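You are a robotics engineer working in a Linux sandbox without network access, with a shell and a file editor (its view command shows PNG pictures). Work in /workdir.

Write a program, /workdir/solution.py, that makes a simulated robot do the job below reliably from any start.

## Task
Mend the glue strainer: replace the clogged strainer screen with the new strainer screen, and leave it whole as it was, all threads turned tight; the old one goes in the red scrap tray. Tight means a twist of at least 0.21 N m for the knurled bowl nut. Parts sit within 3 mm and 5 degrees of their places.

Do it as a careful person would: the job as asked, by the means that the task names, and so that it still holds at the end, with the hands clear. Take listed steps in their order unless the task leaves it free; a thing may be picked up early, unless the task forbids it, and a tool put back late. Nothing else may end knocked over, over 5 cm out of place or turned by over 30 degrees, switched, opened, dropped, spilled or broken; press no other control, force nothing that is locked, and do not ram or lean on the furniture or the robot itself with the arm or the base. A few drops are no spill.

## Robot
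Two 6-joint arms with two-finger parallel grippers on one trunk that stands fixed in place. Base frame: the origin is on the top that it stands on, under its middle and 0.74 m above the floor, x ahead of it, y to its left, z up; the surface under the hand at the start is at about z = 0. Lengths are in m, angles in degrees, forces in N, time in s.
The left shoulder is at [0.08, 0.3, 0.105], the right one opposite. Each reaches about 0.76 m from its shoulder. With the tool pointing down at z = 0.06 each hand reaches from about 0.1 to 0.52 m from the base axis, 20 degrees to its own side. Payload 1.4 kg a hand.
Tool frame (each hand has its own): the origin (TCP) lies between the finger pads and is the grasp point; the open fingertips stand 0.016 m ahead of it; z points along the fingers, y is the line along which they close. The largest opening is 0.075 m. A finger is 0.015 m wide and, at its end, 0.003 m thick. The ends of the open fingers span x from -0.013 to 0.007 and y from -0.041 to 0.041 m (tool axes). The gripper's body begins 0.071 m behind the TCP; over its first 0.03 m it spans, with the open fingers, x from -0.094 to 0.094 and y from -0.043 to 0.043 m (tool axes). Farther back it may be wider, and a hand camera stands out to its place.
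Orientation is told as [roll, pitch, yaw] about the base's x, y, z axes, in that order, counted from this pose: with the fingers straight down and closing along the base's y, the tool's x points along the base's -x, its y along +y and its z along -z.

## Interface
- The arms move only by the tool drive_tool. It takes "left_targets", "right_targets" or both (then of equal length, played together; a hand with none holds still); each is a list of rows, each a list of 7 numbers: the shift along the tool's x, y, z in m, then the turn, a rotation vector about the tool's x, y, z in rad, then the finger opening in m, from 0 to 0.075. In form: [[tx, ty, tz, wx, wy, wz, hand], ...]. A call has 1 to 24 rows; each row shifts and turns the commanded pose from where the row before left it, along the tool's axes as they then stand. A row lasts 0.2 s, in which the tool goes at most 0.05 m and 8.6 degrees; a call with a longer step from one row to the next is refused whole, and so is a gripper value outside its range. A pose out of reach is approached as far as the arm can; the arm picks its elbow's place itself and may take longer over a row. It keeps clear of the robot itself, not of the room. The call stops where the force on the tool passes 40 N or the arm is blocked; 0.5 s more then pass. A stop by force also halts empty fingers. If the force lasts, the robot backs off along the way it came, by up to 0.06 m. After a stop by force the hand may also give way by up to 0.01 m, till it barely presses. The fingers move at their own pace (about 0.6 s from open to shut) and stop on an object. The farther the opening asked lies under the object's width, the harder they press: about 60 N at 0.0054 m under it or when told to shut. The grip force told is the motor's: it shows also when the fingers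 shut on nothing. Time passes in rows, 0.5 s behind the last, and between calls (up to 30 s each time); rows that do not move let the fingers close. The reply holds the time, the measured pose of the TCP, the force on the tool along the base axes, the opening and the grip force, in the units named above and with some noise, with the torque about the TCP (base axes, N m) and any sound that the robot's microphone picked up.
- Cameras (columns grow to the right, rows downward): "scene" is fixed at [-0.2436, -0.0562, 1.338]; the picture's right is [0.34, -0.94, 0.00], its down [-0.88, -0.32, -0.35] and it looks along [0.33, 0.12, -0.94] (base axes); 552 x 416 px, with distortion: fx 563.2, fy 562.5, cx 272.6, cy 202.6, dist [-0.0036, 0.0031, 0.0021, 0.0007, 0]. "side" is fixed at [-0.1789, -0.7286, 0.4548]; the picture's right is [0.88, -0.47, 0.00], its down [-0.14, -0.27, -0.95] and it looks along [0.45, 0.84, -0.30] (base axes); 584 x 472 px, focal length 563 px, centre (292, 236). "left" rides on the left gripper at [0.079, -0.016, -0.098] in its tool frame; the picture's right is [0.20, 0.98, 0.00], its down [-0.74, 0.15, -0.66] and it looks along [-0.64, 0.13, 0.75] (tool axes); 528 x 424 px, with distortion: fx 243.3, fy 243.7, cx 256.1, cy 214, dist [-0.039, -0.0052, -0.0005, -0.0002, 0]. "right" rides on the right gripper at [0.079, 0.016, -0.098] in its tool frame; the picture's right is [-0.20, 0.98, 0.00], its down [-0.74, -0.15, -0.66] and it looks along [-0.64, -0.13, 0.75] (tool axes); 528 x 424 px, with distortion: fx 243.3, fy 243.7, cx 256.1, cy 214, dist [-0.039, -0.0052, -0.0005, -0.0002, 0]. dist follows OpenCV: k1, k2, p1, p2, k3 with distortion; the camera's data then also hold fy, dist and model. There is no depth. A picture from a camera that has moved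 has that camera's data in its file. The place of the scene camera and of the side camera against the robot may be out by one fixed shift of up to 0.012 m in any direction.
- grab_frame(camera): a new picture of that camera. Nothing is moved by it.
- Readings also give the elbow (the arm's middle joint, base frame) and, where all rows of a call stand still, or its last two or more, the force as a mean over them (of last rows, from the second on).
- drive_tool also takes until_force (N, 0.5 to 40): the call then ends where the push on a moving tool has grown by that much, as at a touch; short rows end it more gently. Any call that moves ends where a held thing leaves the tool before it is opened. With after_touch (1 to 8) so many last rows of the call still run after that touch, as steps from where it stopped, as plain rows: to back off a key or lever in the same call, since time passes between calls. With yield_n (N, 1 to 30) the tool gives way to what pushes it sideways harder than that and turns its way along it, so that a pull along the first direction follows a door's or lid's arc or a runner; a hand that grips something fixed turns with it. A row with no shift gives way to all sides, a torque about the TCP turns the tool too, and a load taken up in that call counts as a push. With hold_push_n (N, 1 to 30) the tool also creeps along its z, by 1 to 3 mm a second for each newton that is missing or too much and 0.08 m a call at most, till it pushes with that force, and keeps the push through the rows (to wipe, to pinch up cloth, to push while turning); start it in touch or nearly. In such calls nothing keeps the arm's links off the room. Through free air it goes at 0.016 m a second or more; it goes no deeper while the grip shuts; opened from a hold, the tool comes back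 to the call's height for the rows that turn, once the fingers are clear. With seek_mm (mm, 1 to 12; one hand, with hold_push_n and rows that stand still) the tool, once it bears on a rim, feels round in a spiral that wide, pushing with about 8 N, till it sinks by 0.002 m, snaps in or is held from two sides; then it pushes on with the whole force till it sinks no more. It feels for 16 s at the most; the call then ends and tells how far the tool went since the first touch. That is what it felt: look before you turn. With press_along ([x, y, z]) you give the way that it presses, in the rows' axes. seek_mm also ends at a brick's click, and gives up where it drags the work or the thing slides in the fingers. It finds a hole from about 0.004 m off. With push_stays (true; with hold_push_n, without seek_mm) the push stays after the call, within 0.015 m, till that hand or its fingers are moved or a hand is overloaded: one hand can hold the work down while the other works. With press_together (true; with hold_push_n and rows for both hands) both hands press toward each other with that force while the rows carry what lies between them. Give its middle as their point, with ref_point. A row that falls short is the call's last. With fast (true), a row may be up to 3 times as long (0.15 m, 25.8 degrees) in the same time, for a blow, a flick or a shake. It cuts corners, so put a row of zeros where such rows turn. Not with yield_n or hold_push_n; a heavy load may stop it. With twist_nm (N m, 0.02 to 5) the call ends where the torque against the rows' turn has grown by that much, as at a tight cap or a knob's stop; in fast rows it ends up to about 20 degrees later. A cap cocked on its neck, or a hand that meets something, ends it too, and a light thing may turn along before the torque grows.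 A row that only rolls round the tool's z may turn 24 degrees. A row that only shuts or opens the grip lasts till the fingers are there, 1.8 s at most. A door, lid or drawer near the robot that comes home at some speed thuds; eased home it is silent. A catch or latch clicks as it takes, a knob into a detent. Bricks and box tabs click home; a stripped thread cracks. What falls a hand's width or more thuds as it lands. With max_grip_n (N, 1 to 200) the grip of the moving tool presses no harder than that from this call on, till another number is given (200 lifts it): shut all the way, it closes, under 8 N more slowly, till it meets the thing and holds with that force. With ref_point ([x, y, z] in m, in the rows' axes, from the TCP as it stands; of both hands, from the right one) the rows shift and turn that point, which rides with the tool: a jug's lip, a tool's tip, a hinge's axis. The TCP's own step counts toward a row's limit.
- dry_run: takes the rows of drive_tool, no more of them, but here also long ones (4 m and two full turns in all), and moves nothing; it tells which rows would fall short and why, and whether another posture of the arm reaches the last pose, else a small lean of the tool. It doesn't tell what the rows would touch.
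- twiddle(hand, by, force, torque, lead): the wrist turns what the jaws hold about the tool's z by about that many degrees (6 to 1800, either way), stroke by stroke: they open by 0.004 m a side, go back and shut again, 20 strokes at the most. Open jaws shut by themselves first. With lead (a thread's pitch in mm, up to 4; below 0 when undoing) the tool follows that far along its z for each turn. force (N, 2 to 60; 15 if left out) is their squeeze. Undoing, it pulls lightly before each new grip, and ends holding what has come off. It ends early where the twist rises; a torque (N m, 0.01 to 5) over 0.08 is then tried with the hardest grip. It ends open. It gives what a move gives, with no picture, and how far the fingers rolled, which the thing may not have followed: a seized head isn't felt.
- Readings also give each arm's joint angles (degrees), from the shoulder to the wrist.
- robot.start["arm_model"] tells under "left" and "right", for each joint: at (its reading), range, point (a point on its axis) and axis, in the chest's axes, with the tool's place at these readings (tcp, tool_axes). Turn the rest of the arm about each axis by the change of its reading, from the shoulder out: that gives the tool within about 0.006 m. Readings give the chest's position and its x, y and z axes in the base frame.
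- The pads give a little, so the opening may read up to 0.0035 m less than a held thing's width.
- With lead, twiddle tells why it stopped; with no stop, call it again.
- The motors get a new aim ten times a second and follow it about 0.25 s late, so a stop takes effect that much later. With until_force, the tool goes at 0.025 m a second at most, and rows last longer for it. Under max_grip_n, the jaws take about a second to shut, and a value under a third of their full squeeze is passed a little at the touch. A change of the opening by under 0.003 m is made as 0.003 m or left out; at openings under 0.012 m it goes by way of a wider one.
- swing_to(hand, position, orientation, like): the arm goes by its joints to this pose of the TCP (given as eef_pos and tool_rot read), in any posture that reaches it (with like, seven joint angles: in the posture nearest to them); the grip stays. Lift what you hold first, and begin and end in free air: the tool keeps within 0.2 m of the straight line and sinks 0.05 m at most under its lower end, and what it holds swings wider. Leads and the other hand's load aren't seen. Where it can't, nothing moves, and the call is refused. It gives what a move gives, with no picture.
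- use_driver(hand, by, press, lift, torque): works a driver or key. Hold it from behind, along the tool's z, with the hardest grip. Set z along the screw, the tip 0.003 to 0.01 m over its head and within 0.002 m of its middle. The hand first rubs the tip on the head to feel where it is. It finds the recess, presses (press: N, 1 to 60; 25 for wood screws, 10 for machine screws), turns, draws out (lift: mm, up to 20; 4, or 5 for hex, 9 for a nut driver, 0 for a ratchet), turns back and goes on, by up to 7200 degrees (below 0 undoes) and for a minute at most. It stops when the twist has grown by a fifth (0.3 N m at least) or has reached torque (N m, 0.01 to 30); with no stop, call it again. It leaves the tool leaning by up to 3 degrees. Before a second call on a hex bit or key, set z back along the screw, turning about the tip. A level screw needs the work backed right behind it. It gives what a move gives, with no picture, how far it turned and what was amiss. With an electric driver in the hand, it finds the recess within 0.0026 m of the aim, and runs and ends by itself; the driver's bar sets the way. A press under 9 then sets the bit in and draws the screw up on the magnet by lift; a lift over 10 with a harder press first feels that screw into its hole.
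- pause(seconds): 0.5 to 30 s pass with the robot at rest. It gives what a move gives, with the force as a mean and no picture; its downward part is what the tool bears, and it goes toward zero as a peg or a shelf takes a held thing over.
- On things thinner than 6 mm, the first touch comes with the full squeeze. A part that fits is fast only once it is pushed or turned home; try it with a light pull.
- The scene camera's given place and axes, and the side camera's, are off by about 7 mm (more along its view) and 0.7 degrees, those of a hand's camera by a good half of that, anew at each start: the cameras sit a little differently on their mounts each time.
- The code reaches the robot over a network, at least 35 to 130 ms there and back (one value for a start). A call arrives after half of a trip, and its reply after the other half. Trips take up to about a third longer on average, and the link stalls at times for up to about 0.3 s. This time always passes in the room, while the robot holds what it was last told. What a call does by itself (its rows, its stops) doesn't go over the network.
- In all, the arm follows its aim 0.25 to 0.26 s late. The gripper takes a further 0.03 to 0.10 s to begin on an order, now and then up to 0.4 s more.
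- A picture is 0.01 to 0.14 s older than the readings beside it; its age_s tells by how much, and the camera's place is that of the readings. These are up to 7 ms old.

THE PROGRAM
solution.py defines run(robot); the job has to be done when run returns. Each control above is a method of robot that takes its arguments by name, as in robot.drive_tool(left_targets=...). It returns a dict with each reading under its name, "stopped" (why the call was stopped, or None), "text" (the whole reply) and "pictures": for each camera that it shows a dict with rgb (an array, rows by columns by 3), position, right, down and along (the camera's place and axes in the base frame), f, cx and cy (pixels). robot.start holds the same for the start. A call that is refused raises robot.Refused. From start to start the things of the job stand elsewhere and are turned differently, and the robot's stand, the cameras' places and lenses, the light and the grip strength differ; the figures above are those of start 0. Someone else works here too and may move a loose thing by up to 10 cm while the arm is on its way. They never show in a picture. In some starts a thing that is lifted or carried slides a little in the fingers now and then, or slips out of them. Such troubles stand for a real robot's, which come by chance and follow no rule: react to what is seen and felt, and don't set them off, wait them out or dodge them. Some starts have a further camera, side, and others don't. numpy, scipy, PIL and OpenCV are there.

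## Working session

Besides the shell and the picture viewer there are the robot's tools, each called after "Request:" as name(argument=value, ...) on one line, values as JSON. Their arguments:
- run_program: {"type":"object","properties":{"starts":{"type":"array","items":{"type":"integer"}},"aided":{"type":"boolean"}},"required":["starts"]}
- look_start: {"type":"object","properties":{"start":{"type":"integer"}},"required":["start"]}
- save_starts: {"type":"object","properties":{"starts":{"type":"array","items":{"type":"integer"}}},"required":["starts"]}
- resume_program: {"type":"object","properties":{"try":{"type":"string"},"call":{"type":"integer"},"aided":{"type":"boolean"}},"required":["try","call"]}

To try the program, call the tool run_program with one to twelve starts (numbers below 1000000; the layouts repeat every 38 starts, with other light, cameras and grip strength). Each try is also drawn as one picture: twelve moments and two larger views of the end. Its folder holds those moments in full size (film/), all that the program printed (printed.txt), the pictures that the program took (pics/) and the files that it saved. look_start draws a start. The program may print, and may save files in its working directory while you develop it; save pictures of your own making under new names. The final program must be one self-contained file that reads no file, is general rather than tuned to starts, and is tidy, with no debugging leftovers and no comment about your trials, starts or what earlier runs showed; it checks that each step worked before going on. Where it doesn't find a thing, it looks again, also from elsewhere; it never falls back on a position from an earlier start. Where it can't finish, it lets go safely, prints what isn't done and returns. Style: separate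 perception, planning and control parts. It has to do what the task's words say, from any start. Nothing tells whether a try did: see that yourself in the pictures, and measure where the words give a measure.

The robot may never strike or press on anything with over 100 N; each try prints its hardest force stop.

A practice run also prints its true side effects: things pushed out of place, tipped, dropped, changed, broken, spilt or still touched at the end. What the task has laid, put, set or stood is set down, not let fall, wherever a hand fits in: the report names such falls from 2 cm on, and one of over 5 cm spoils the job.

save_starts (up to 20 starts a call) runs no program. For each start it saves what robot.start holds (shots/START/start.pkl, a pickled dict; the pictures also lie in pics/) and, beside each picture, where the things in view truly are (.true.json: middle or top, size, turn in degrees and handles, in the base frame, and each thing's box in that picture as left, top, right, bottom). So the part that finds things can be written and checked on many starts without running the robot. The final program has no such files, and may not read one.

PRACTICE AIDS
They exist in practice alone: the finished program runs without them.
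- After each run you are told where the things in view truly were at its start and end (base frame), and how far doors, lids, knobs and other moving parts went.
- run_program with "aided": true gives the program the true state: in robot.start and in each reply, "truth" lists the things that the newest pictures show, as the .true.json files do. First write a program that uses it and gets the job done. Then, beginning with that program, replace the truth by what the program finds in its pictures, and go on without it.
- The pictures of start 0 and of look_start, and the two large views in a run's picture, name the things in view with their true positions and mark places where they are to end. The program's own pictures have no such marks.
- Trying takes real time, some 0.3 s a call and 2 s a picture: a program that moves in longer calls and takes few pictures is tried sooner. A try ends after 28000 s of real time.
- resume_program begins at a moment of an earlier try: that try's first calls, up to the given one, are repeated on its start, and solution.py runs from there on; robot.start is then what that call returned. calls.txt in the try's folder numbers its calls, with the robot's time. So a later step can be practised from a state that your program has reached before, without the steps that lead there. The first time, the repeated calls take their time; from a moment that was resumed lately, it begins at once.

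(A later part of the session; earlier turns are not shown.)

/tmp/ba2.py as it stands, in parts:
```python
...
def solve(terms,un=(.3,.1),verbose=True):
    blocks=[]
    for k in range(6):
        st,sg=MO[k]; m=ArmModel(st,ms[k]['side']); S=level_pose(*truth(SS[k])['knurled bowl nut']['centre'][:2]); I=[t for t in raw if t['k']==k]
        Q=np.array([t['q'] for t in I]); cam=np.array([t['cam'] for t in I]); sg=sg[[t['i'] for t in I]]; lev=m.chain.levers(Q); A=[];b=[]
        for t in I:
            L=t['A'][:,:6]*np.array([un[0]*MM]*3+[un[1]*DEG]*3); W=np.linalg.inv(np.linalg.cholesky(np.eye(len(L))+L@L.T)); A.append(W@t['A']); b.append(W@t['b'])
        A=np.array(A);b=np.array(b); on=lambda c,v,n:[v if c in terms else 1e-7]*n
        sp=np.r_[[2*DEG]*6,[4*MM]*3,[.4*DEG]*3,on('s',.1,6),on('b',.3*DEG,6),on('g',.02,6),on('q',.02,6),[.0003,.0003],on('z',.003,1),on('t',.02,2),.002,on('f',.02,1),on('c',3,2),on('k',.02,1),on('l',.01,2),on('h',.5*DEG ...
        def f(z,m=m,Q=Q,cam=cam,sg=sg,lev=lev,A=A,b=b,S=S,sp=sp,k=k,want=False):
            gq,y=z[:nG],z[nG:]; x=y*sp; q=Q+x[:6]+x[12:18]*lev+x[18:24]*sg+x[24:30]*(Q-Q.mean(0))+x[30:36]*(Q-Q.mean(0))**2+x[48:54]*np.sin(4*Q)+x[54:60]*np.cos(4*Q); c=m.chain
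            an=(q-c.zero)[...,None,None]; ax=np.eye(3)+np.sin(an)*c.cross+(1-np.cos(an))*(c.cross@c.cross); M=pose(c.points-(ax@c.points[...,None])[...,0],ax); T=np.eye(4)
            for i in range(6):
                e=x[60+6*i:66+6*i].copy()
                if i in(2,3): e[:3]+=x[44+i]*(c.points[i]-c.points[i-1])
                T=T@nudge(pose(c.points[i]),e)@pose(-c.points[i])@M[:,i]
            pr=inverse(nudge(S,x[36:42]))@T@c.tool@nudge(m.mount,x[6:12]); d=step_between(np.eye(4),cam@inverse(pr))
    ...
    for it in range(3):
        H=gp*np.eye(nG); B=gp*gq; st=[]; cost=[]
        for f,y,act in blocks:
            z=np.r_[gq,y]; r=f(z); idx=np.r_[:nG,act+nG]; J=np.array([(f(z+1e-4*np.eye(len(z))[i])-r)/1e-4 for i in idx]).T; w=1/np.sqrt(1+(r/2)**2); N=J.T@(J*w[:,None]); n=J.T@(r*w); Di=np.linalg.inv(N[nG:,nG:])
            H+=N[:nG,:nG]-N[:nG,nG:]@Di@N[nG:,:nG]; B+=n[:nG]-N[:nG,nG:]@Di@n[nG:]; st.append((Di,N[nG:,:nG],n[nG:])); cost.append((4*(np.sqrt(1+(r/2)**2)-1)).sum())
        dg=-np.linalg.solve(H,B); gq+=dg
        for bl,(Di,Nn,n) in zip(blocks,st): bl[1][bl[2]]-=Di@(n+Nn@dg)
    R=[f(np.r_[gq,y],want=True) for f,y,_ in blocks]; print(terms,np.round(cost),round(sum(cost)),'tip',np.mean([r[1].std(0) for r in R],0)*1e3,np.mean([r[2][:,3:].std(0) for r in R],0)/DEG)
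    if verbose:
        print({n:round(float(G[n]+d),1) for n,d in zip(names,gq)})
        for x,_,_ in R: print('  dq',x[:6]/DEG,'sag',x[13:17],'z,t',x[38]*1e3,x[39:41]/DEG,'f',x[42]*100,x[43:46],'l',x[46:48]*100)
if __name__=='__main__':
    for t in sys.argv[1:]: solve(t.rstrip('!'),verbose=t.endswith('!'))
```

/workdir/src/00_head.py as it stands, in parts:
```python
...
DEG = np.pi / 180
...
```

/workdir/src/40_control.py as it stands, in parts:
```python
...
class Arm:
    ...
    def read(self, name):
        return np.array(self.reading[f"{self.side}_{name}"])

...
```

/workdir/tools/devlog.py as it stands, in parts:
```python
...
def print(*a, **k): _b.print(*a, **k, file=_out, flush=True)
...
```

```bash
cd /workdir && cat > /tmp/ba3.py <<'EOF'
import sys
src_=open('/tmp/ba2.py').read().split("if __name__")[0].replace("    if verbose:\n","    global RR; RR=R\n    if verbose:\n").replace("on('L',.001,3)","on('L',.003,3)").replace("on('A',.3*DEG,3)","on('A',.7*DEG,3)")
exec(src_); np.set_printoptions(precision=1)
for t in ('sbGL','sbGA','sbGLA','GLA','sGLA','sbGLAh'):
    solve(t,verbose=False)
    if t=='sbGL':
        for x,_,_ in RR: print('  L',(x[60:].reshape(6,6)[:,:3]*1e3).ravel())
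    if t=='sbGA':
        for x,_,_ in RR: print('  A',(x[60:].reshape(6,6)[:,3:]/DEG).ravel())
    if t=='sbGLA':
        print([round(float(np.median(np.linalg.norm(r[1],axis=1)))*1e3,2) for r in RR]); print(np.c_[RR[1][1]*1e3,RR[1][2][:,3:]/DEG].T); print(np.array([x[18:24] for x,_,_ in RR]).mean(0)/DEG*100, np.array([x[12:18] for x,_,_ in RR])*100)
EOF
time OMP_NUM_THREADS=1 python /tmp/ba3.py
```

```text
sbGL [133. 230. 130. 180. 201. 229.] 1101 tip [0.5 0.6 0.7] [0.2 0.2 0.2]
  L [ 3.3  0.2 -0.9  0.3 -0.3 -0.9 -0.3 -0.3 -0.6 -1.7 -0.3  0.1 -0.5 -0.3 -0.4 -0.4 -1.3  2.3]
  L [12.1 -0.3 -2.7  1.8 -0.5 -2.7  0.  -0.5  0.8 -1.6 -0.5  1.2 -0.6 -0.5 -1.5 -0.6 -1.2  3.3]
  L [ 4.4 -1.2  0.5  1.6  0.1  0.5 -0.1  0.1  0.4 -2.8  0.   0.1  0.8  0.1 -1.4  0.8  3.5 -0.7]
  L [-11.1   0.4  -0.2   2.6   0.   -0.2   0.6   0.   -0.1  -4.8   0.1  -1.3   0.3   0.   -1.4   0.4  -2.2   3.3]
  L [ 0.6 -1.8 -0.4  2.1  0.4 -0.4  2.   0.4  1.9 -3.3  0.4  0.7 -0.1  0.4 -8.5  0.1  3.   2.2]
  L [-5.5  0.1 -1.6 -0.9 -0.9 -1.6  0.5 -1.  -0.2 -2.3 -0.9 -0.7 -0.4 -0.9 -0.4 -0.3  0.8  3.1]
sbGA [137. 344. 129. 209. 178. 227.] 1224 tip [0.5 0.9 0.7] [0.3 0.1 0.2]
  A [-0.3 -0.7  0.1  0.2  0.  -0.1  0.2 -0.   0.1 -0.1  0.   0.  -0.  -0.3  0.1 -0.1  0.1  0. ]
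  A [-0.2 -0.4  0.2 -0.1  0.1 -0.2  0.5 -0.1 -0.1  1.   0.1 -0.4 -0.2  0.2  0.6  0.1  0.1 -0.1]
  A [ 0.  -0.9 -0.1  0.2  0.   0.   0.   0.1  0.2  0.   0.   0.2 -0.1  0.  -0.  -0.1  0.2 -0.2]
  A [-0.7 -1.  -0.1  0.6  0.   0.  -0.8  0.1  0.3 -0.1 -0.1  0.6  0.  -1.  -0.5  0.3 -0.1  0.1]
  A [-0.3 -1.  -0.   0.2  0.1 -0.1  0.3  0.2  0.1 -0.1 -0.   0.2  0.1 -0.6  0.1  0.3  0.6 -0. ]
  A [ 0.3 -1.  -0.1  0.1 -0.1 -0.1 -0.2  0.2  0.2  0.4 -0.1  0.   0.1  0.2  0.2 -0.1 -0.4  0.2]
sbGLA [121. 216. 116. 149. 165. 193.] 960 tip [0.4 0.6 0.6] [0.3 0.1 0.2]
[0.56, 0.71, 0.73, 1.0, 1.01, 0.52]
[[ 0.9  0.1  1.   0.4  0.3  0.2 -0.1  0.5 -0.6 -0.1  0.3  0.3  0.   0.2  0.1  0.3  0.2 -0.6  0.3]
 [-0.7 -0.4 -0.4 -0.4 -0.2  0.1  0.4 -0.1  0.5 -0.2 -0.1 -0.2 -0.6 -0.  -0.1 -0.1 -0.7 -4.   0.6]
 [-1.3 -1.1 -1.3 -0.9 -0.1 -0.2  0.4 -0.  -0.3 -0.1 -0.1 -0.2 -0.8  0.  -0.4 -0.6 -0.3 -1.2  0.7]
 [ 0.3  0.1  0.   0.  -0.   0.   0.2 -0.  -0.  -0.1  0.1  0.2  0.1 -0.   0.1 -0.2  0.1  0.8  1. ]
 [ 0.   0.1  0.2  0.1  0.2  0.   0.1  0.1 -0.4  0.1 -0.   0.2  0.  -0.   0.1  0.4  0.1 -0.1  0.1]
 [ 0.  -0.1  0.3  0.1 -0.   0.1 -0.2  0.2 -0.1 -0.1  0.3 -0.5  0.3  0.1 -0.4  0.6  0.2 -0.1 -0.1]]
[-10.8   0.3  -1.1  -2.3  -3.7  -3.3] [[ 0.   2.8  0.8  0.3 10.  -0. ]
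 [ 0.   0.1  1.3 -2.   4.7 -0. ]
 [ 0.   1.9  0.8  0.  -0.8 -0. ]
 [ 0.  -0.5  0.4  2.5 17.1 -0. ]
 [ 0.  -2.4  1.5  8.5 13.1 -0. ]
 [ 0.  -3.8 -4.8  2.5  1.7 -0. ]]
GLA [134. 238. 121. 166. 173. 210.] 1041 tip [0.5 0.6 0.6] [0.3 0.1 0.2]
sGLA [132. 238. 121. 162. 170. 208.] 1031 tip [0.5 0.6 0.6] [0.3 0.1 0.2]
sbGLAh [115. 209. 114. 141. 152. 181.] 912 tip [0.4 0.5 0.5] [0.2 0.1 0.2]
real	0m7.014s
user	0m6.876s
sys	0m0.136s
```

```bash
cd /workdir && cat > /tmp/ba3.py <<'EOF'
import sys
src_=open('/tmp/ba2.py').read().split("if __name__")[0].replace("    if verbose:\n","    global RR; RR=R\n    if verbose:\n").replace("on('L',.001,3)","on('L',.002,3)").replace("on('A',.3*DEG,3)","on('A',.5*DEG,3)").replace("[.0003,.0003],on('z',.003,1),on('t',.02,2),.002","[.01,.01],on('z',.005,1),on('t',.02,2),.02")
exec(src_); np.set_printoptions(precision=1)
for t in ('G','sG','sbG','Gzt','sbGzt','sbGztl','sbGztg','sbGztf','sbGzth','sbGztL','sbGztA','sbGztLA'):
    solve(t,verbose=False)
    if t in('sbG','sbGzt','sbGztL'):
        for x,_,_ in RR: print('  dq',x[:6]/DEG,'S',x[36:39]*1e3,x[39:42]/DEG,'sag',x[13:17]*100,(x[66:].reshape(5,6)[:,:3]*1e3).ravel() if 'L' in t else '')
EOF
time OMP_NUM_THREADS=1 python /tmp/ba3.py
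```

```text
G [170. 325. 179. 237. 279. 299.] 1490 tip [0.8 0.8 0.9] [0.3 0.2 0.3]
sG [164. 286. 174. 207. 249. 266.] 1346 tip [0.7 0.8 0.9] [0.2 0.2 0.3]
sbG [155. 266. 163. 193. 240. 239.] 1256 tip [0.6 0.7 0.9] [0.2 0.2 0.2]
  dq [-0.2 -0.4 -0.5  0.  -0.3  0.4] S [-1.1 -0.7  0. ] [ 0.  0. -0.] sag [0.6 8.8 1.8 3.6] 
  dq [-0.5 -0.   0.5  2.  -0.5 -0.2] S [-9.6  0.5  0. ] [0.  0.  0.1] sag [-3.3  5.1  7.7 17.4] 
  dq [ 0.5 -0.6  0.1  0.5  1.5  2.4] S [-1.5  0.2  0. ] [ 0.   0.  -0.3] sag [ 4.2  3.6  0.6 -5.9] 
  dq [ 0.6  1.3 -0.5 -2.6  0.7  1. ] S [11.2 -1.6  0. ] [ 0.   0.  -0.3] sag [-6.   2.8  7.2 22.6] 
  dq [ 0.2  1.2  0.2 -0.3 -0.5 -0.1] S [1.3 2.  0. ] [ 0.  0. -0.] sag [-3.7 -1.3 18.4 28.6] 
  dq [ 0.5  0.2  0.4 -1.7  1.7  1.7] S [ 7.7 -0.3  0. ] [ 0.   0.  -0.1] sag [-2.  -1.9 10.4  9.9] 
Gzt [143. 262. 133. 204. 211. 247.] 1200 tip [0.7 0.7 0.7] [0.3 0.1 0.3]
sbGzt [125. 224. 120. 157. 179. 207.] 1011 tip [0.5 0.6 0.7] [0.3 0.1 0.2]
  dq [-0.3 -0.1 -0.3  0.5 -0.6  0.6] S [-4.  -0.4  0.3] [0.2 0.9 0. ] sag [ 2.6  4.4 -0.3 19. ] 
  dq [-0.7  0.6 -1.8  3.5 -1.  -0.1] S [-12.7   0.3   4.5] [0.1 0.9 0.1] sag [-0.5  8.9 -3.9 27. ] 
  dq [0.3 0.1 0.7 0.5 1.1 2.7] S [-4.2  0.2 -1.9] [-0.1  0.9 -0.3] sag [ 1.7  0.6  0.8 -1.6] 
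  dq [ 0.4  1.5 -0.5 -2.4  0.1  1.3] S [ 7.7 -1.  -4.2] [ 0.6  1.1 -0.3] sag [-1.5  2.6  0.2 34.1] 
  dq [-0.2  1.3 -0.3  0.5 -1.1 -0. ] S [-1.5  2.8  2.5] [ 0.3  0.9 -0.1] sag [-3.6 -2.2  9.3 29.7] 
  dq [ 0.2  0.2  0.3 -1.5  0.9  1.4] S [ 4.6 -1.6 -0.1] [-0.3  0.8 -0. ] sag [-1.2 -2.  10.2 10.3] 
sbGztl [124. 222. 119. 155. 177. 201.] 999 tip [0.5 0.6 0.6] [0.3 0.1 0.2]
sbGztg [121. 219. 119. 148. 169. 196.] 973 tip [0.5 0.6 0.6] [0.2 0.1 0.2]
sbGztf [125. 224. 119. 157. 177. 204.] 1006 tip [0.5 0.6 0.7] [0.3 0.2 0.2]
sbGzth [117. 216. 117. 148. 159. 188.] 946 tip [0.4 0.6 0.6] [0.2 0.1 0.2]
sbGztL [122. 217. 118. 148. 173. 197.] 974 tip [0.5 0.6 0.6] [0.3 0.1 0.2]
  dq [-0.3 -0.1  0.2  0.4 -0.6  0.6] S [-4.2 -0.5  0.9] [0.1 0.8 0. ] sag [ 2.8  1.2 -0.8 11.1] [ 1.  -0.2 -0.1 -0.3 -0.2 -0.4 -1.1 -0.2  0.  -0.2 -0.2  0.4 -0.2  0.6  1.7]
  dq [-0.7  0.3  0.2  2.7 -0.9 -0.1] S [-12.5   0.3   4.1] [0.1 0.8 0.1] sag [ 0.6  1.6 -3.2  8.6] [ 1.4 -0.2 -0.6  0.1 -0.2  1.2 -0.6 -0.2  0.5 -0.4 -0.2 -0.3 -0.4  0.   3.4]
  dq [ 0.3 -0.   0.7  0.5  1.1  2.6] S [-4.   0.2 -1.1] [-0.2  0.8 -0.3] sag [ 2.3  1.3 -0.9 -1.8] [ 0.3 -0.2  0.2  0.2 -0.2  0.7 -0.5 -0.2 -0.1  0.7 -0.1 -0.2  0.7  0.8  0.1]
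  dq [ 0.4  1.3 -0.3 -2.5 -0.2  1.3] S [ 8.7 -0.7 -1.1] [ 0.5  1.4 -0.3] sag [-0.2  1.9 -0.7 18.3] [ 1.1  0.7  0.2  0.6  0.7  0.4 -2.   0.7 -0.5  0.4  0.7  0.3  0.5  0.8  2.9]
  dq [-0.1  1.  -0.3  0.5 -1.3  0. ] S [-2.1  2.   3.2] [ 0.4  1.  -0.1] sag [-2.8 -0.8  3.9 17.5] [-1.   0.  -0.5  1.   0.1  1.4 -0.5  0.   0.2  0.4  0.1 -2.9  0.5 -1.2  2.9]
  dq [ 0.3  0.5  0.3 -1.5  0.7  1.5] S [ 4.7 -0.5  3.6] [-0.7  0.8 -0. ] sag [-3.3 -4.1  2.8  4.2] [-0.9  0.2 -0.5  0.1  0.1  0.6 -1.4  0.2 -0.4 -0.2  0.1  1.6 -0.2  1.7  2.1]
sbGztA [123. 220. 115. 153. 171. 200.] 981 tip [0.5 0.6 0.6] [0.2 0.1 0.2]
sbGztLA [121. 212. 114. 145. 166. 192.] 950 tip [0.4 0.6 0.6] [0.3 0.1 0.2]
real	0m9.179s
user	0m9.043s
sys	0m0.132s
```

```bash
cd /workdir && ls -la . src tools && wc -l src/* tools/* && cat src/00_head.py src/10_geometry.py
```

```text
.:
total 104
drwxr-xr-x  9 agent agent  4096 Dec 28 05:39 .
drwxr-xr-x 22 root  root   4096 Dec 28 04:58 ..
-rw-r--r--  1 agent agent  1675 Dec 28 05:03 exp1.py
-rw-r--r--  1 agent agent   653 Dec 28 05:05 exp2.py
-rw-r--r--  1 agent agent  1128 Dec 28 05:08 exp3.py
-rw-r--r--  1 agent agent  1555 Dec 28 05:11 exp4.py
-rw-r--r--  1 agent agent  1300 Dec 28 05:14 exp5.py
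-rw-r--r--  1 agent agent  2016 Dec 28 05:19 exp6.py
-rw-r--r--  1 agent agent  2789 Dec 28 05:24 exp7.py
-rw-r--r--  1 agent agent  2804 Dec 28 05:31 exp8.py
-rw-r--r--  1 agent agent  2065 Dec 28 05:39 exp9.py
drwxr-xr-x  2 agent agent  4096 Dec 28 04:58 pics
drwxr-xr-x 25 agent agent  4096 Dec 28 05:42 runs
drwxr-xr-x 39 agent agent  4096 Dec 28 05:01 shots
-rw-r--r--  1 agent agent 27764 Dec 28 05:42 solution.py
drwxr-xr-x  2 agent agent  4096 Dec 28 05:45 src
drwxr-xr-x  3 agent agent  4096 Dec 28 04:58 start0
drwxr-xr-x  2 agent agent  4096 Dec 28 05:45 tools
drwxr-xr-x  2 agent agent  4096 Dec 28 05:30 view

src:
total 68
drwxr-xr-x 2 agent agent  4096 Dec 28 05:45 .
drwxr-xr-x 9 agent agent  4096 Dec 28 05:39 ..
-rw-r--r-- 1 agent agent   771 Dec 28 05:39 00_head.py
-rw-r--r-- 1 agent agent 11901 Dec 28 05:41 10_geometry.py
-rw-r--r-- 1 agent agent 13181 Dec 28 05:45 20_vision.py
-rw-r--r-- 1 agent agent  4496 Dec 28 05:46 21_things.py
-rw-r--r-- 1 agent agent  3883 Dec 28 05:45 22_model.py
-rw-r--r-- 1 agent agent  6577 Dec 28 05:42 30_planning.py
-rw-r--r-- 1 agent agent  4934 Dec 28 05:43 40_control.py

tools:
total 17212
drwxr-xr-x 2 agent agent     4096 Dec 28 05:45 .
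drwxr-xr-x 9 agent agent     4096 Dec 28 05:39 ..
-rw-r--r-- 1 agent agent 17556834 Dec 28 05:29 ba.pkl
-rw-r--r-- 1 agent agent     6929 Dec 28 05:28 baseba.py
-rw-r--r-- 1 agent agent      540 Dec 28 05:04 cam0.py
-rw-r--r-- 1 agent agent     1537 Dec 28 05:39 common.py
-rw-r--r-- 1 agent agent     1359 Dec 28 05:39 devlog.py
-rw-r--r-- 1 agent agent     2601 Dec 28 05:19 explib.py
-rw-r--r-- 1 agent agent     1402 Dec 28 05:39 fake.py
-rw-r--r-- 1 agent agent     2326 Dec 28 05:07 finger.pkl
-rw-r--r-- 1 agent agent     5170 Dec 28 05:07 fingerfit.py
-rw-r--r-- 1 agent agent     1538 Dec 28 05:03 kin0.py
-rw-r--r-- 1 agent agent     1735 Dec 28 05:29 kinfit.py
-rw-r--r-- 1 agent agent      157 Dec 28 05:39 stub_model.py
-rw-r--r-- 1 agent agent      622 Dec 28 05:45 vis.py
      26 src/00_head.py
     281 src/10_geometry.py
     260 src/20_vision.py
      89 src/21_things.py
      83 src/22_model.py
     126 src/30_planning.py
     110 src/40_control.py
    2734 tools/ba.pkl
      97 tools/baseba.py
      10 tools/cam0.py
      31 tools/common.py
      34 tools/devlog.py
      45 tools/explib.py
      21 tools/fake.py
       8 tools/finger.pkl
      85 tools/fingerfit.py
      30 tools/kin0.py
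      29 tools/kinfit.py
       4 tools/stub_model.py
      10 tools/vis.py
    4113 total
"""Replace the clogged screen of the glue strainer and close the strainer again.

The file has five parts: geometry (poses, arms, the things of the job), perception
(finding those things in pictures), planning (grips and free paths), control (moving
one arm) and the task, which uses the others step by step.
Lengths are in m and angles in rad. A pose is a 4 x 4 matrix in the base frame.
"""
from dataclasses import dataclass, field

import cv2
import numpy as np
from scipy import ndimage
from scipy.optimize import least_squares
from scipy.sparse.csgraph import dijkstra
from scipy.spatial.transform import Rotation

MM = 0.001
DEG = np.pi / 180
UP = np.array([0.0, 0.0, 1.0])
SIDES = ("left", "right")


class Trouble(Exception):
    """A step did not work out."""


# ======================================================================================
# Geometry
# ======================================================================================

FINGERS_DOWN = np.diag([-1.0, 1.0, -1.0])


def unit(v):
    return v / np.maximum(np.linalg.norm(v, axis=-1, keepdims=True), 1e-12)


def wrap(angle):
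    return (angle + np.pi) % (2 * np.pi) - np.pi


def turn(vector):
    """Rotation matrices of rotation vectors."""
    vector = np.array(vector, float)
    matrices = Rotation.from_rotvec(vector.reshape(-1, 3)).as_matrix()
    return matrices.reshape(vector.shape + (3,))


def turn_vector(matrix):
    """Rotation vectors of rotation matrices."""
    vectors = Rotation.from_matrix(matrix.reshape(-1, 3, 3)).as_rotvec()
    return vectors.reshape(matrix.shape[:-1])


def pose(place=(0, 0, 0), axes=np.eye(3)):
    place, axes = np.asarray(place, float), np.asarray(axes, float)
    result = np.zeros(np.broadcast_shapes(place.shape[:-1], axes.shape[:-2]) + (4, 4))
    result[..., :3, :3], result[..., :3, 3], result[..., 3, 3] = axes, place, 1
    return result


def level_pose(x, y, yaw=0.0, z=0.0):
    """Poses of things that stand upright."""
    x, y, yaw, z = np.broadcast_arrays(x, y, yaw, z)
    return pose(np.stack([x, y, z], -1), turn(yaw[..., None] * UP))


def place_of(frame):
    return frame[..., :3, 3]


def yaw_of(frame):
    return np.arctan2(frame[..., 1, 0], frame[..., 0, 0])


def inverse(frame):
    back = np.swapaxes(frame[..., :3, :3], -1, -2)
    return pose(-(back @ frame[..., :3, 3:])[..., 0], back)


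def carry(frame, points):
    """Points (..., n, 3) given in a frame, expressed in that frame's parent."""
    return points @ np.swapaxes(frame[..., :3, :3], -1, -2) + frame[..., None, :3, 3]


def nudge(frame, step):
    """A pose shifted by step[:3] and turned about its origin by step[3:], in parent axes."""
    step = np.asarray(step, float)
    return pose(place_of(frame) + step[..., :3], turn(step[..., 3:]) @ frame[..., :3, :3])


def step_between(start, end):
    """The nudge that takes start to end."""
    change = end[..., :3, :3] @ np.swapaxes(start[..., :3, :3], -1, -2)
    return np.concatenate([place_of(end) - place_of(start), turn_vector(change)], -1)


def raised(frame, height):
    return pose(place_of(frame) + np.multiply.outer(height, UP), frame[..., :3, :3])


def squared_up(axes):
    """The rotation matrix nearest to three rounded axes, given as rows."""
    u, _, vt = np.linalg.svd(np.transpose(axes))
    return u @ vt


@dataclass
class Solid:
    """A box, or a cylinder along its z, grown all round by `pad`."""
    frame: np.ndarray
    half: tuple
    round: bool = False
    pad: float = 0.0

    def moved(self, frame):
        return Solid(frame @ self.frame, self.half, self.round, self.pad)

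    def distance(self, points):
        local = np.abs((points - place_of(self.frame)) @ self.frame[:3, :3])
        if self.round:
            local = np.stack([np.hypot(local[..., 0], local[..., 1]), local[..., 2]], -1)
        beyond = local - (self.half[1:] if self.round else self.half)
        outside = np.sqrt((np.maximum(beyond, 0) ** 2).sum(-1))
        return outside + np.minimum(beyond.max(-1), 0) - self.pad

    def corners(self):
        """Points whose convex hull is about the solid."""
        x, y, z = np.add(self.half, self.pad)
        if self.round:
            rim = [(x * np.cos(a), x * np.sin(a)) for a in np.arange(24) * np.pi / 12]
        else:
            rim = [(x, y), (-x, y), (-x, -y), (x, -y)]
        return carry(self.frame, np.array([(*xy, h) for xy in rim for h in (-z, z)]))


def box(half_x, half_y, bottom, top, x=0.0, y=0.0):
    return Solid(pose((x, y, (bottom + top) / 2)), (half_x, half_y, (top - bottom) / 2))


def drum(radius, bottom, top, x=0.0, y=0.0):
    return Solid(pose((x, y, (bottom + top) / 2)), (radius, radius, (top - bottom) / 2), True)


def capsule(start, end, radius):
    span = np.subtract(end, start)
    axes = Rotation.align_vectors([unit(span)], [UP])[0].as_matrix()
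    return Solid(pose(np.add(start, end) / 2, axes), (0, 0, np.linalg.norm(span) / 2), True, radius)


class Chain:
    """The six joints of an arm as its motors know them."""
    JOINTS = [0, 1, 3, 4, 5, 6]

    def __init__(self, start, side):
        model, chest = start["arm_model"][side], np.array(start["chest position"])
        self.zero = np.array(model["at"])[self.JOINTS] * DEG
        self.low, self.high = np.array(model["range"])[self.JOINTS].T * DEG
        self.points = np.array(model["point"])[self.JOINTS] + chest
        self.axes = unit(np.array(model["axis"])[self.JOINTS])
        self.cross = np.cross(np.eye(3), self.axes[:, None])
        self.tool = pose(model["tcp"] + chest, squared_up(model["tool_axes"]))
        self.base = self.points[0, :2]

    def links(self, q):
        """How each link has moved from the model's posture: (..., 6, 4, 4)."""
        angle = (q - self.zero)[..., None, None]
        axes = np.eye(3) + np.sin(angle) * self.cross + (1 - np.cos(angle)) * (self.cross @ self.cross)
        moves = pose(self.points - (axes @ self.points[..., None])[..., 0], axes)
        for i in range(1, 6):
            moves[..., i, :, :] = moves[..., i - 1, :, :] @ moves[..., i, :, :]
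        return moves

    def forward(self, q):
        return self.links(q)[..., 5, :, :] @ self.tool

    def skeleton(self, q):
        """The tool's pose and a point and the direction of each joint's axis."""
        moves = self.links(q)
        points = carry(moves, self.points[:, None])[..., 0, :]
        axes = (moves[..., :3, :3] @ self.axes[..., None])[..., 0]
        return moves[..., 5, :, :] @ self.tool, points, axes

    def bearing(self, place):
        """The direction in which a place lies from this arm's foot."""
        return np.arctan2(place[..., 1] - self.base[1], place[..., 0] - self.base[0])

    def solve(self, goal, seed=None):
        """Joint angles for tool poses, with the elbow up; NaN where there are none."""
        q = np.zeros(goal.shape[:-2] + (6,))
        if seed is None:
            q[...] = np.array([0, 10, 100, 60, 90, 0]) * DEG
            q[..., 0] = self.bearing(place_of(goal)) * self.axes[0, 2]
        else:
            q[...] = seed
        for _ in range(20):
            tool, points, axes = self.skeleton(q)
            miss = step_between(tool, goal) * [1, 1, 1, 0.2, 0.2, 0.2]
            if np.abs(miss).max() < 1e-6:
                break
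            rates = np.concatenate([np.cross(axes, place_of(tool)[..., None, :] - points), 0.2 * axes], -1)
            normal = rates @ np.swapaxes(rates, -1, -2) + 1e-5 * np.eye(6)
            change = np.linalg.solve(normal, rates @ miss[..., None])[..., 0]
            q += change / np.maximum(1, np.abs(change).max(-1, keepdims=True) / 0.5)
        q[np.abs(miss).max(-1) > 1e-4] = np.nan
        return q

    def levers(self, q):
        """The lever with which the hand's weight turns each joint."""
        tool, points, axes = self.skeleton(q)
        middle = carry(tool, np.array([[-0.044, 0, -0.12]]))
        return (axes * np.cross(middle - points, -UP)).sum(-1)


@dataclass(eq=False)
class Part:
    """A round part of the strainer. Its frame lies in the middle of its underside."""
    name: str
    radius: float
    height: float
    hole: float         # radius of the hole in its top
    seat: float         # height of its underside in the whole strainer
    tint: str           # how it looks, see TINTS
    reach: float        # height above its underside down to which the fingertips go
    squeeze: float      # grip force, N
    frame: np.ndarray = None      # where it is, unless it is in a hand or lost
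    on_stud: bool = False

    def solid(self):
        return drum(self.radius, 0, self.height)


def strainer_parts():
    """The parts on the stud from the bottom up, and the new screen."""
    stack = [Part("clogged screen", 17 * MM, 62 * MM, 13 * MM, 42 * MM, "brass", 34 * MM, 20),
             Part("retainer", 18 * MM, 11 * MM, 4.8 * MM, 104 * MM, "blue", 2.5 * MM, 30),
             Part("bowl", 27 * MM, 82 * MM, 4.8 * MM, 42 * MM, "pale", 50 * MM, 20),
             Part("collar", 12 * MM, 9 * MM, 4.8 * MM, 124 * MM, "red", 2 * MM, 30),
             Part("nut", 15.5 * MM, 18 * MM, 4 * MM, 133 * MM, "brass", 3 * MM, 30)]
    return stack, Part("new screen", 17 * MM, 62 * MM, 13 * MM, 42 * MM, "mesh", 34 * MM, 20)


STUD_RADIUS, STUD_TOP = 4 * MM, 146 * MM
THREAD_PITCH = 1.25 * MM
STRAINER_BODY = [box(0.045, 0.060, 0, 0.009), box(0.034, 0.036, 0, 0.042),
                 box(0.010, 0.073, 0.014, 0.034), drum(0.0315, 0.042, 0.049)]
STUD = drum(STUD_RADIUS, 0.042, STUD_TOP)

TRAY_HALF, TRAY_WALL, TRAY_FLOOR, TRAY_HEIGHT = (0.065, 0.055), 0.007, 0.004, 0.030
TRAY_BODY = [box(*TRAY_HALF, 0, TRAY_HEIGHT)]
TRAY_WALLS = ([box(TRAY_WALL / 2, TRAY_HALF[1], 0, TRAY_HEIGHT, x=s * (TRAY_HALF[0] - TRAY_WALL / 2))
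               for s in (-1, 1)]
              + [box(TRAY_HALF[0], TRAY_WALL / 2, 0, TRAY_HEIGHT, y=s * (TRAY_HALF[1] - TRAY_WALL / 2))
                 for s in (-1, 1)])

# The leaflet's frame lies in the middle of its front edge, x pointing to its back.
LEAFLET_HALF_WIDTH, LEAFLET_LENGTH, LEAFLET_LEAN = 0.21, 0.306, 30 * DEG
LEAFLET_BOARD = pose(axes=turn([0, LEAFLET_LEAN, 0]))
LEAFLET_BODY = [box(0.004, LEAFLET_HALF_WIDTH, 0, LEAFLET_LENGTH, x=0.004).moved(LEAFLET_BOARD),
                box(0.097, LEAFLET_HALF_WIDTH, 0, 0.006, x=0.097),
                box(0.020, 0.175, 0, 0.19, x=0.13)]

MAST = [drum(0.052, 0, 0.06, x=-0.005), drum(0.040, 0, 0.11, x=-0.008),
        capsule((-0.015, 0, 0.11), (-0.165, 0, 0.55), 0.022)]

FINGER_TIP = 16 * MM
FULL_OPENING = 0.075


def hand_spheres(side, opening):
    """Rows of (x, y, z, radius) in the tool frame that cover the gripper and its camera."""
    spheres = []
    for z, back, radius in [(14, -5, 2), (8, -8, 2.5), (0, -15, 3), (-10, -24, 4), (-22, -35, 6),
                            (-36, -50, 9), (-52, -80, 12)]:
        front = 8 - radius
        for x in np.linspace(back, front, int((front - back) / (2 * radius + 6)) + 2):
            spheres += [(x, s * (opening / MM / 2 + radius), z, radius) for s in (-1, 1)]
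    spheres += [(x, y, -90, 21) for x in (-74, -44, -13) for y in (-26, 0, 26)]
    spheres += [(-44, 0, z, 35) for z in (-125, -160, -195)] + [(-80, 0, -122, 22)]
    spheres += [(x, 0, -133 + x / 5, 9) for x in (0, 16, 32, 48, 64)]
    spheres += [(84, -16 if side == "left" else 16, -109, 19)]
    return np.array(spheres) * MM


def part_spheres(part, in_hand):
    """Rows of (x, y, z, radius) in the tool frame that cover a held part."""
    size = min(part.height / 2, part.radius / 2)
    heights = np.linspace(size, part.height - size, int(part.height / size / 2))
    centres = [((part.radius - size) * np.cos(a), (part.radius - size) * np.sin(a), z)
               for a in np.arange(8) * np.pi / 4 for z in heights]
    return np.c_[carry(in_hand, np.array(centres)), np.full(len(centres), size)]


def arm_capsules(chain, q, whole=True):
    """An arm as an obstacle; without `whole`, just what its own hand can run into."""
    tool, points, _ = chain.skeleton(q)
    solids = [capsule([*chain.base, 0], points[0], 0.045), capsule(points[0], points[1], 0.045),
              capsule(points[1], points[2], 0.04), box(0.038, 0.102, 0, 0.008, *chain.base)]
    if whole:
        hand = carry(tool, np.array([(-44, 0, -195), (-44, 0, -70), (-20, -45, -55), (-20, 45, -55),
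                                     (0, -38, 5), (0, 38, 5), (0, 0, -130), (84, 0, -109)]) * MM)
        solids += [capsule(points[2], points[3], 0.07), capsule(points[3], points[4], 0.055),
                   capsule(hand[0], hand[1], 0.06), capsule(hand[2], hand[4], 0.03),
                   capsule(hand[3], hand[5], 0.03), capsule(hand[6], hand[7], 0.035)]
    return solids
```

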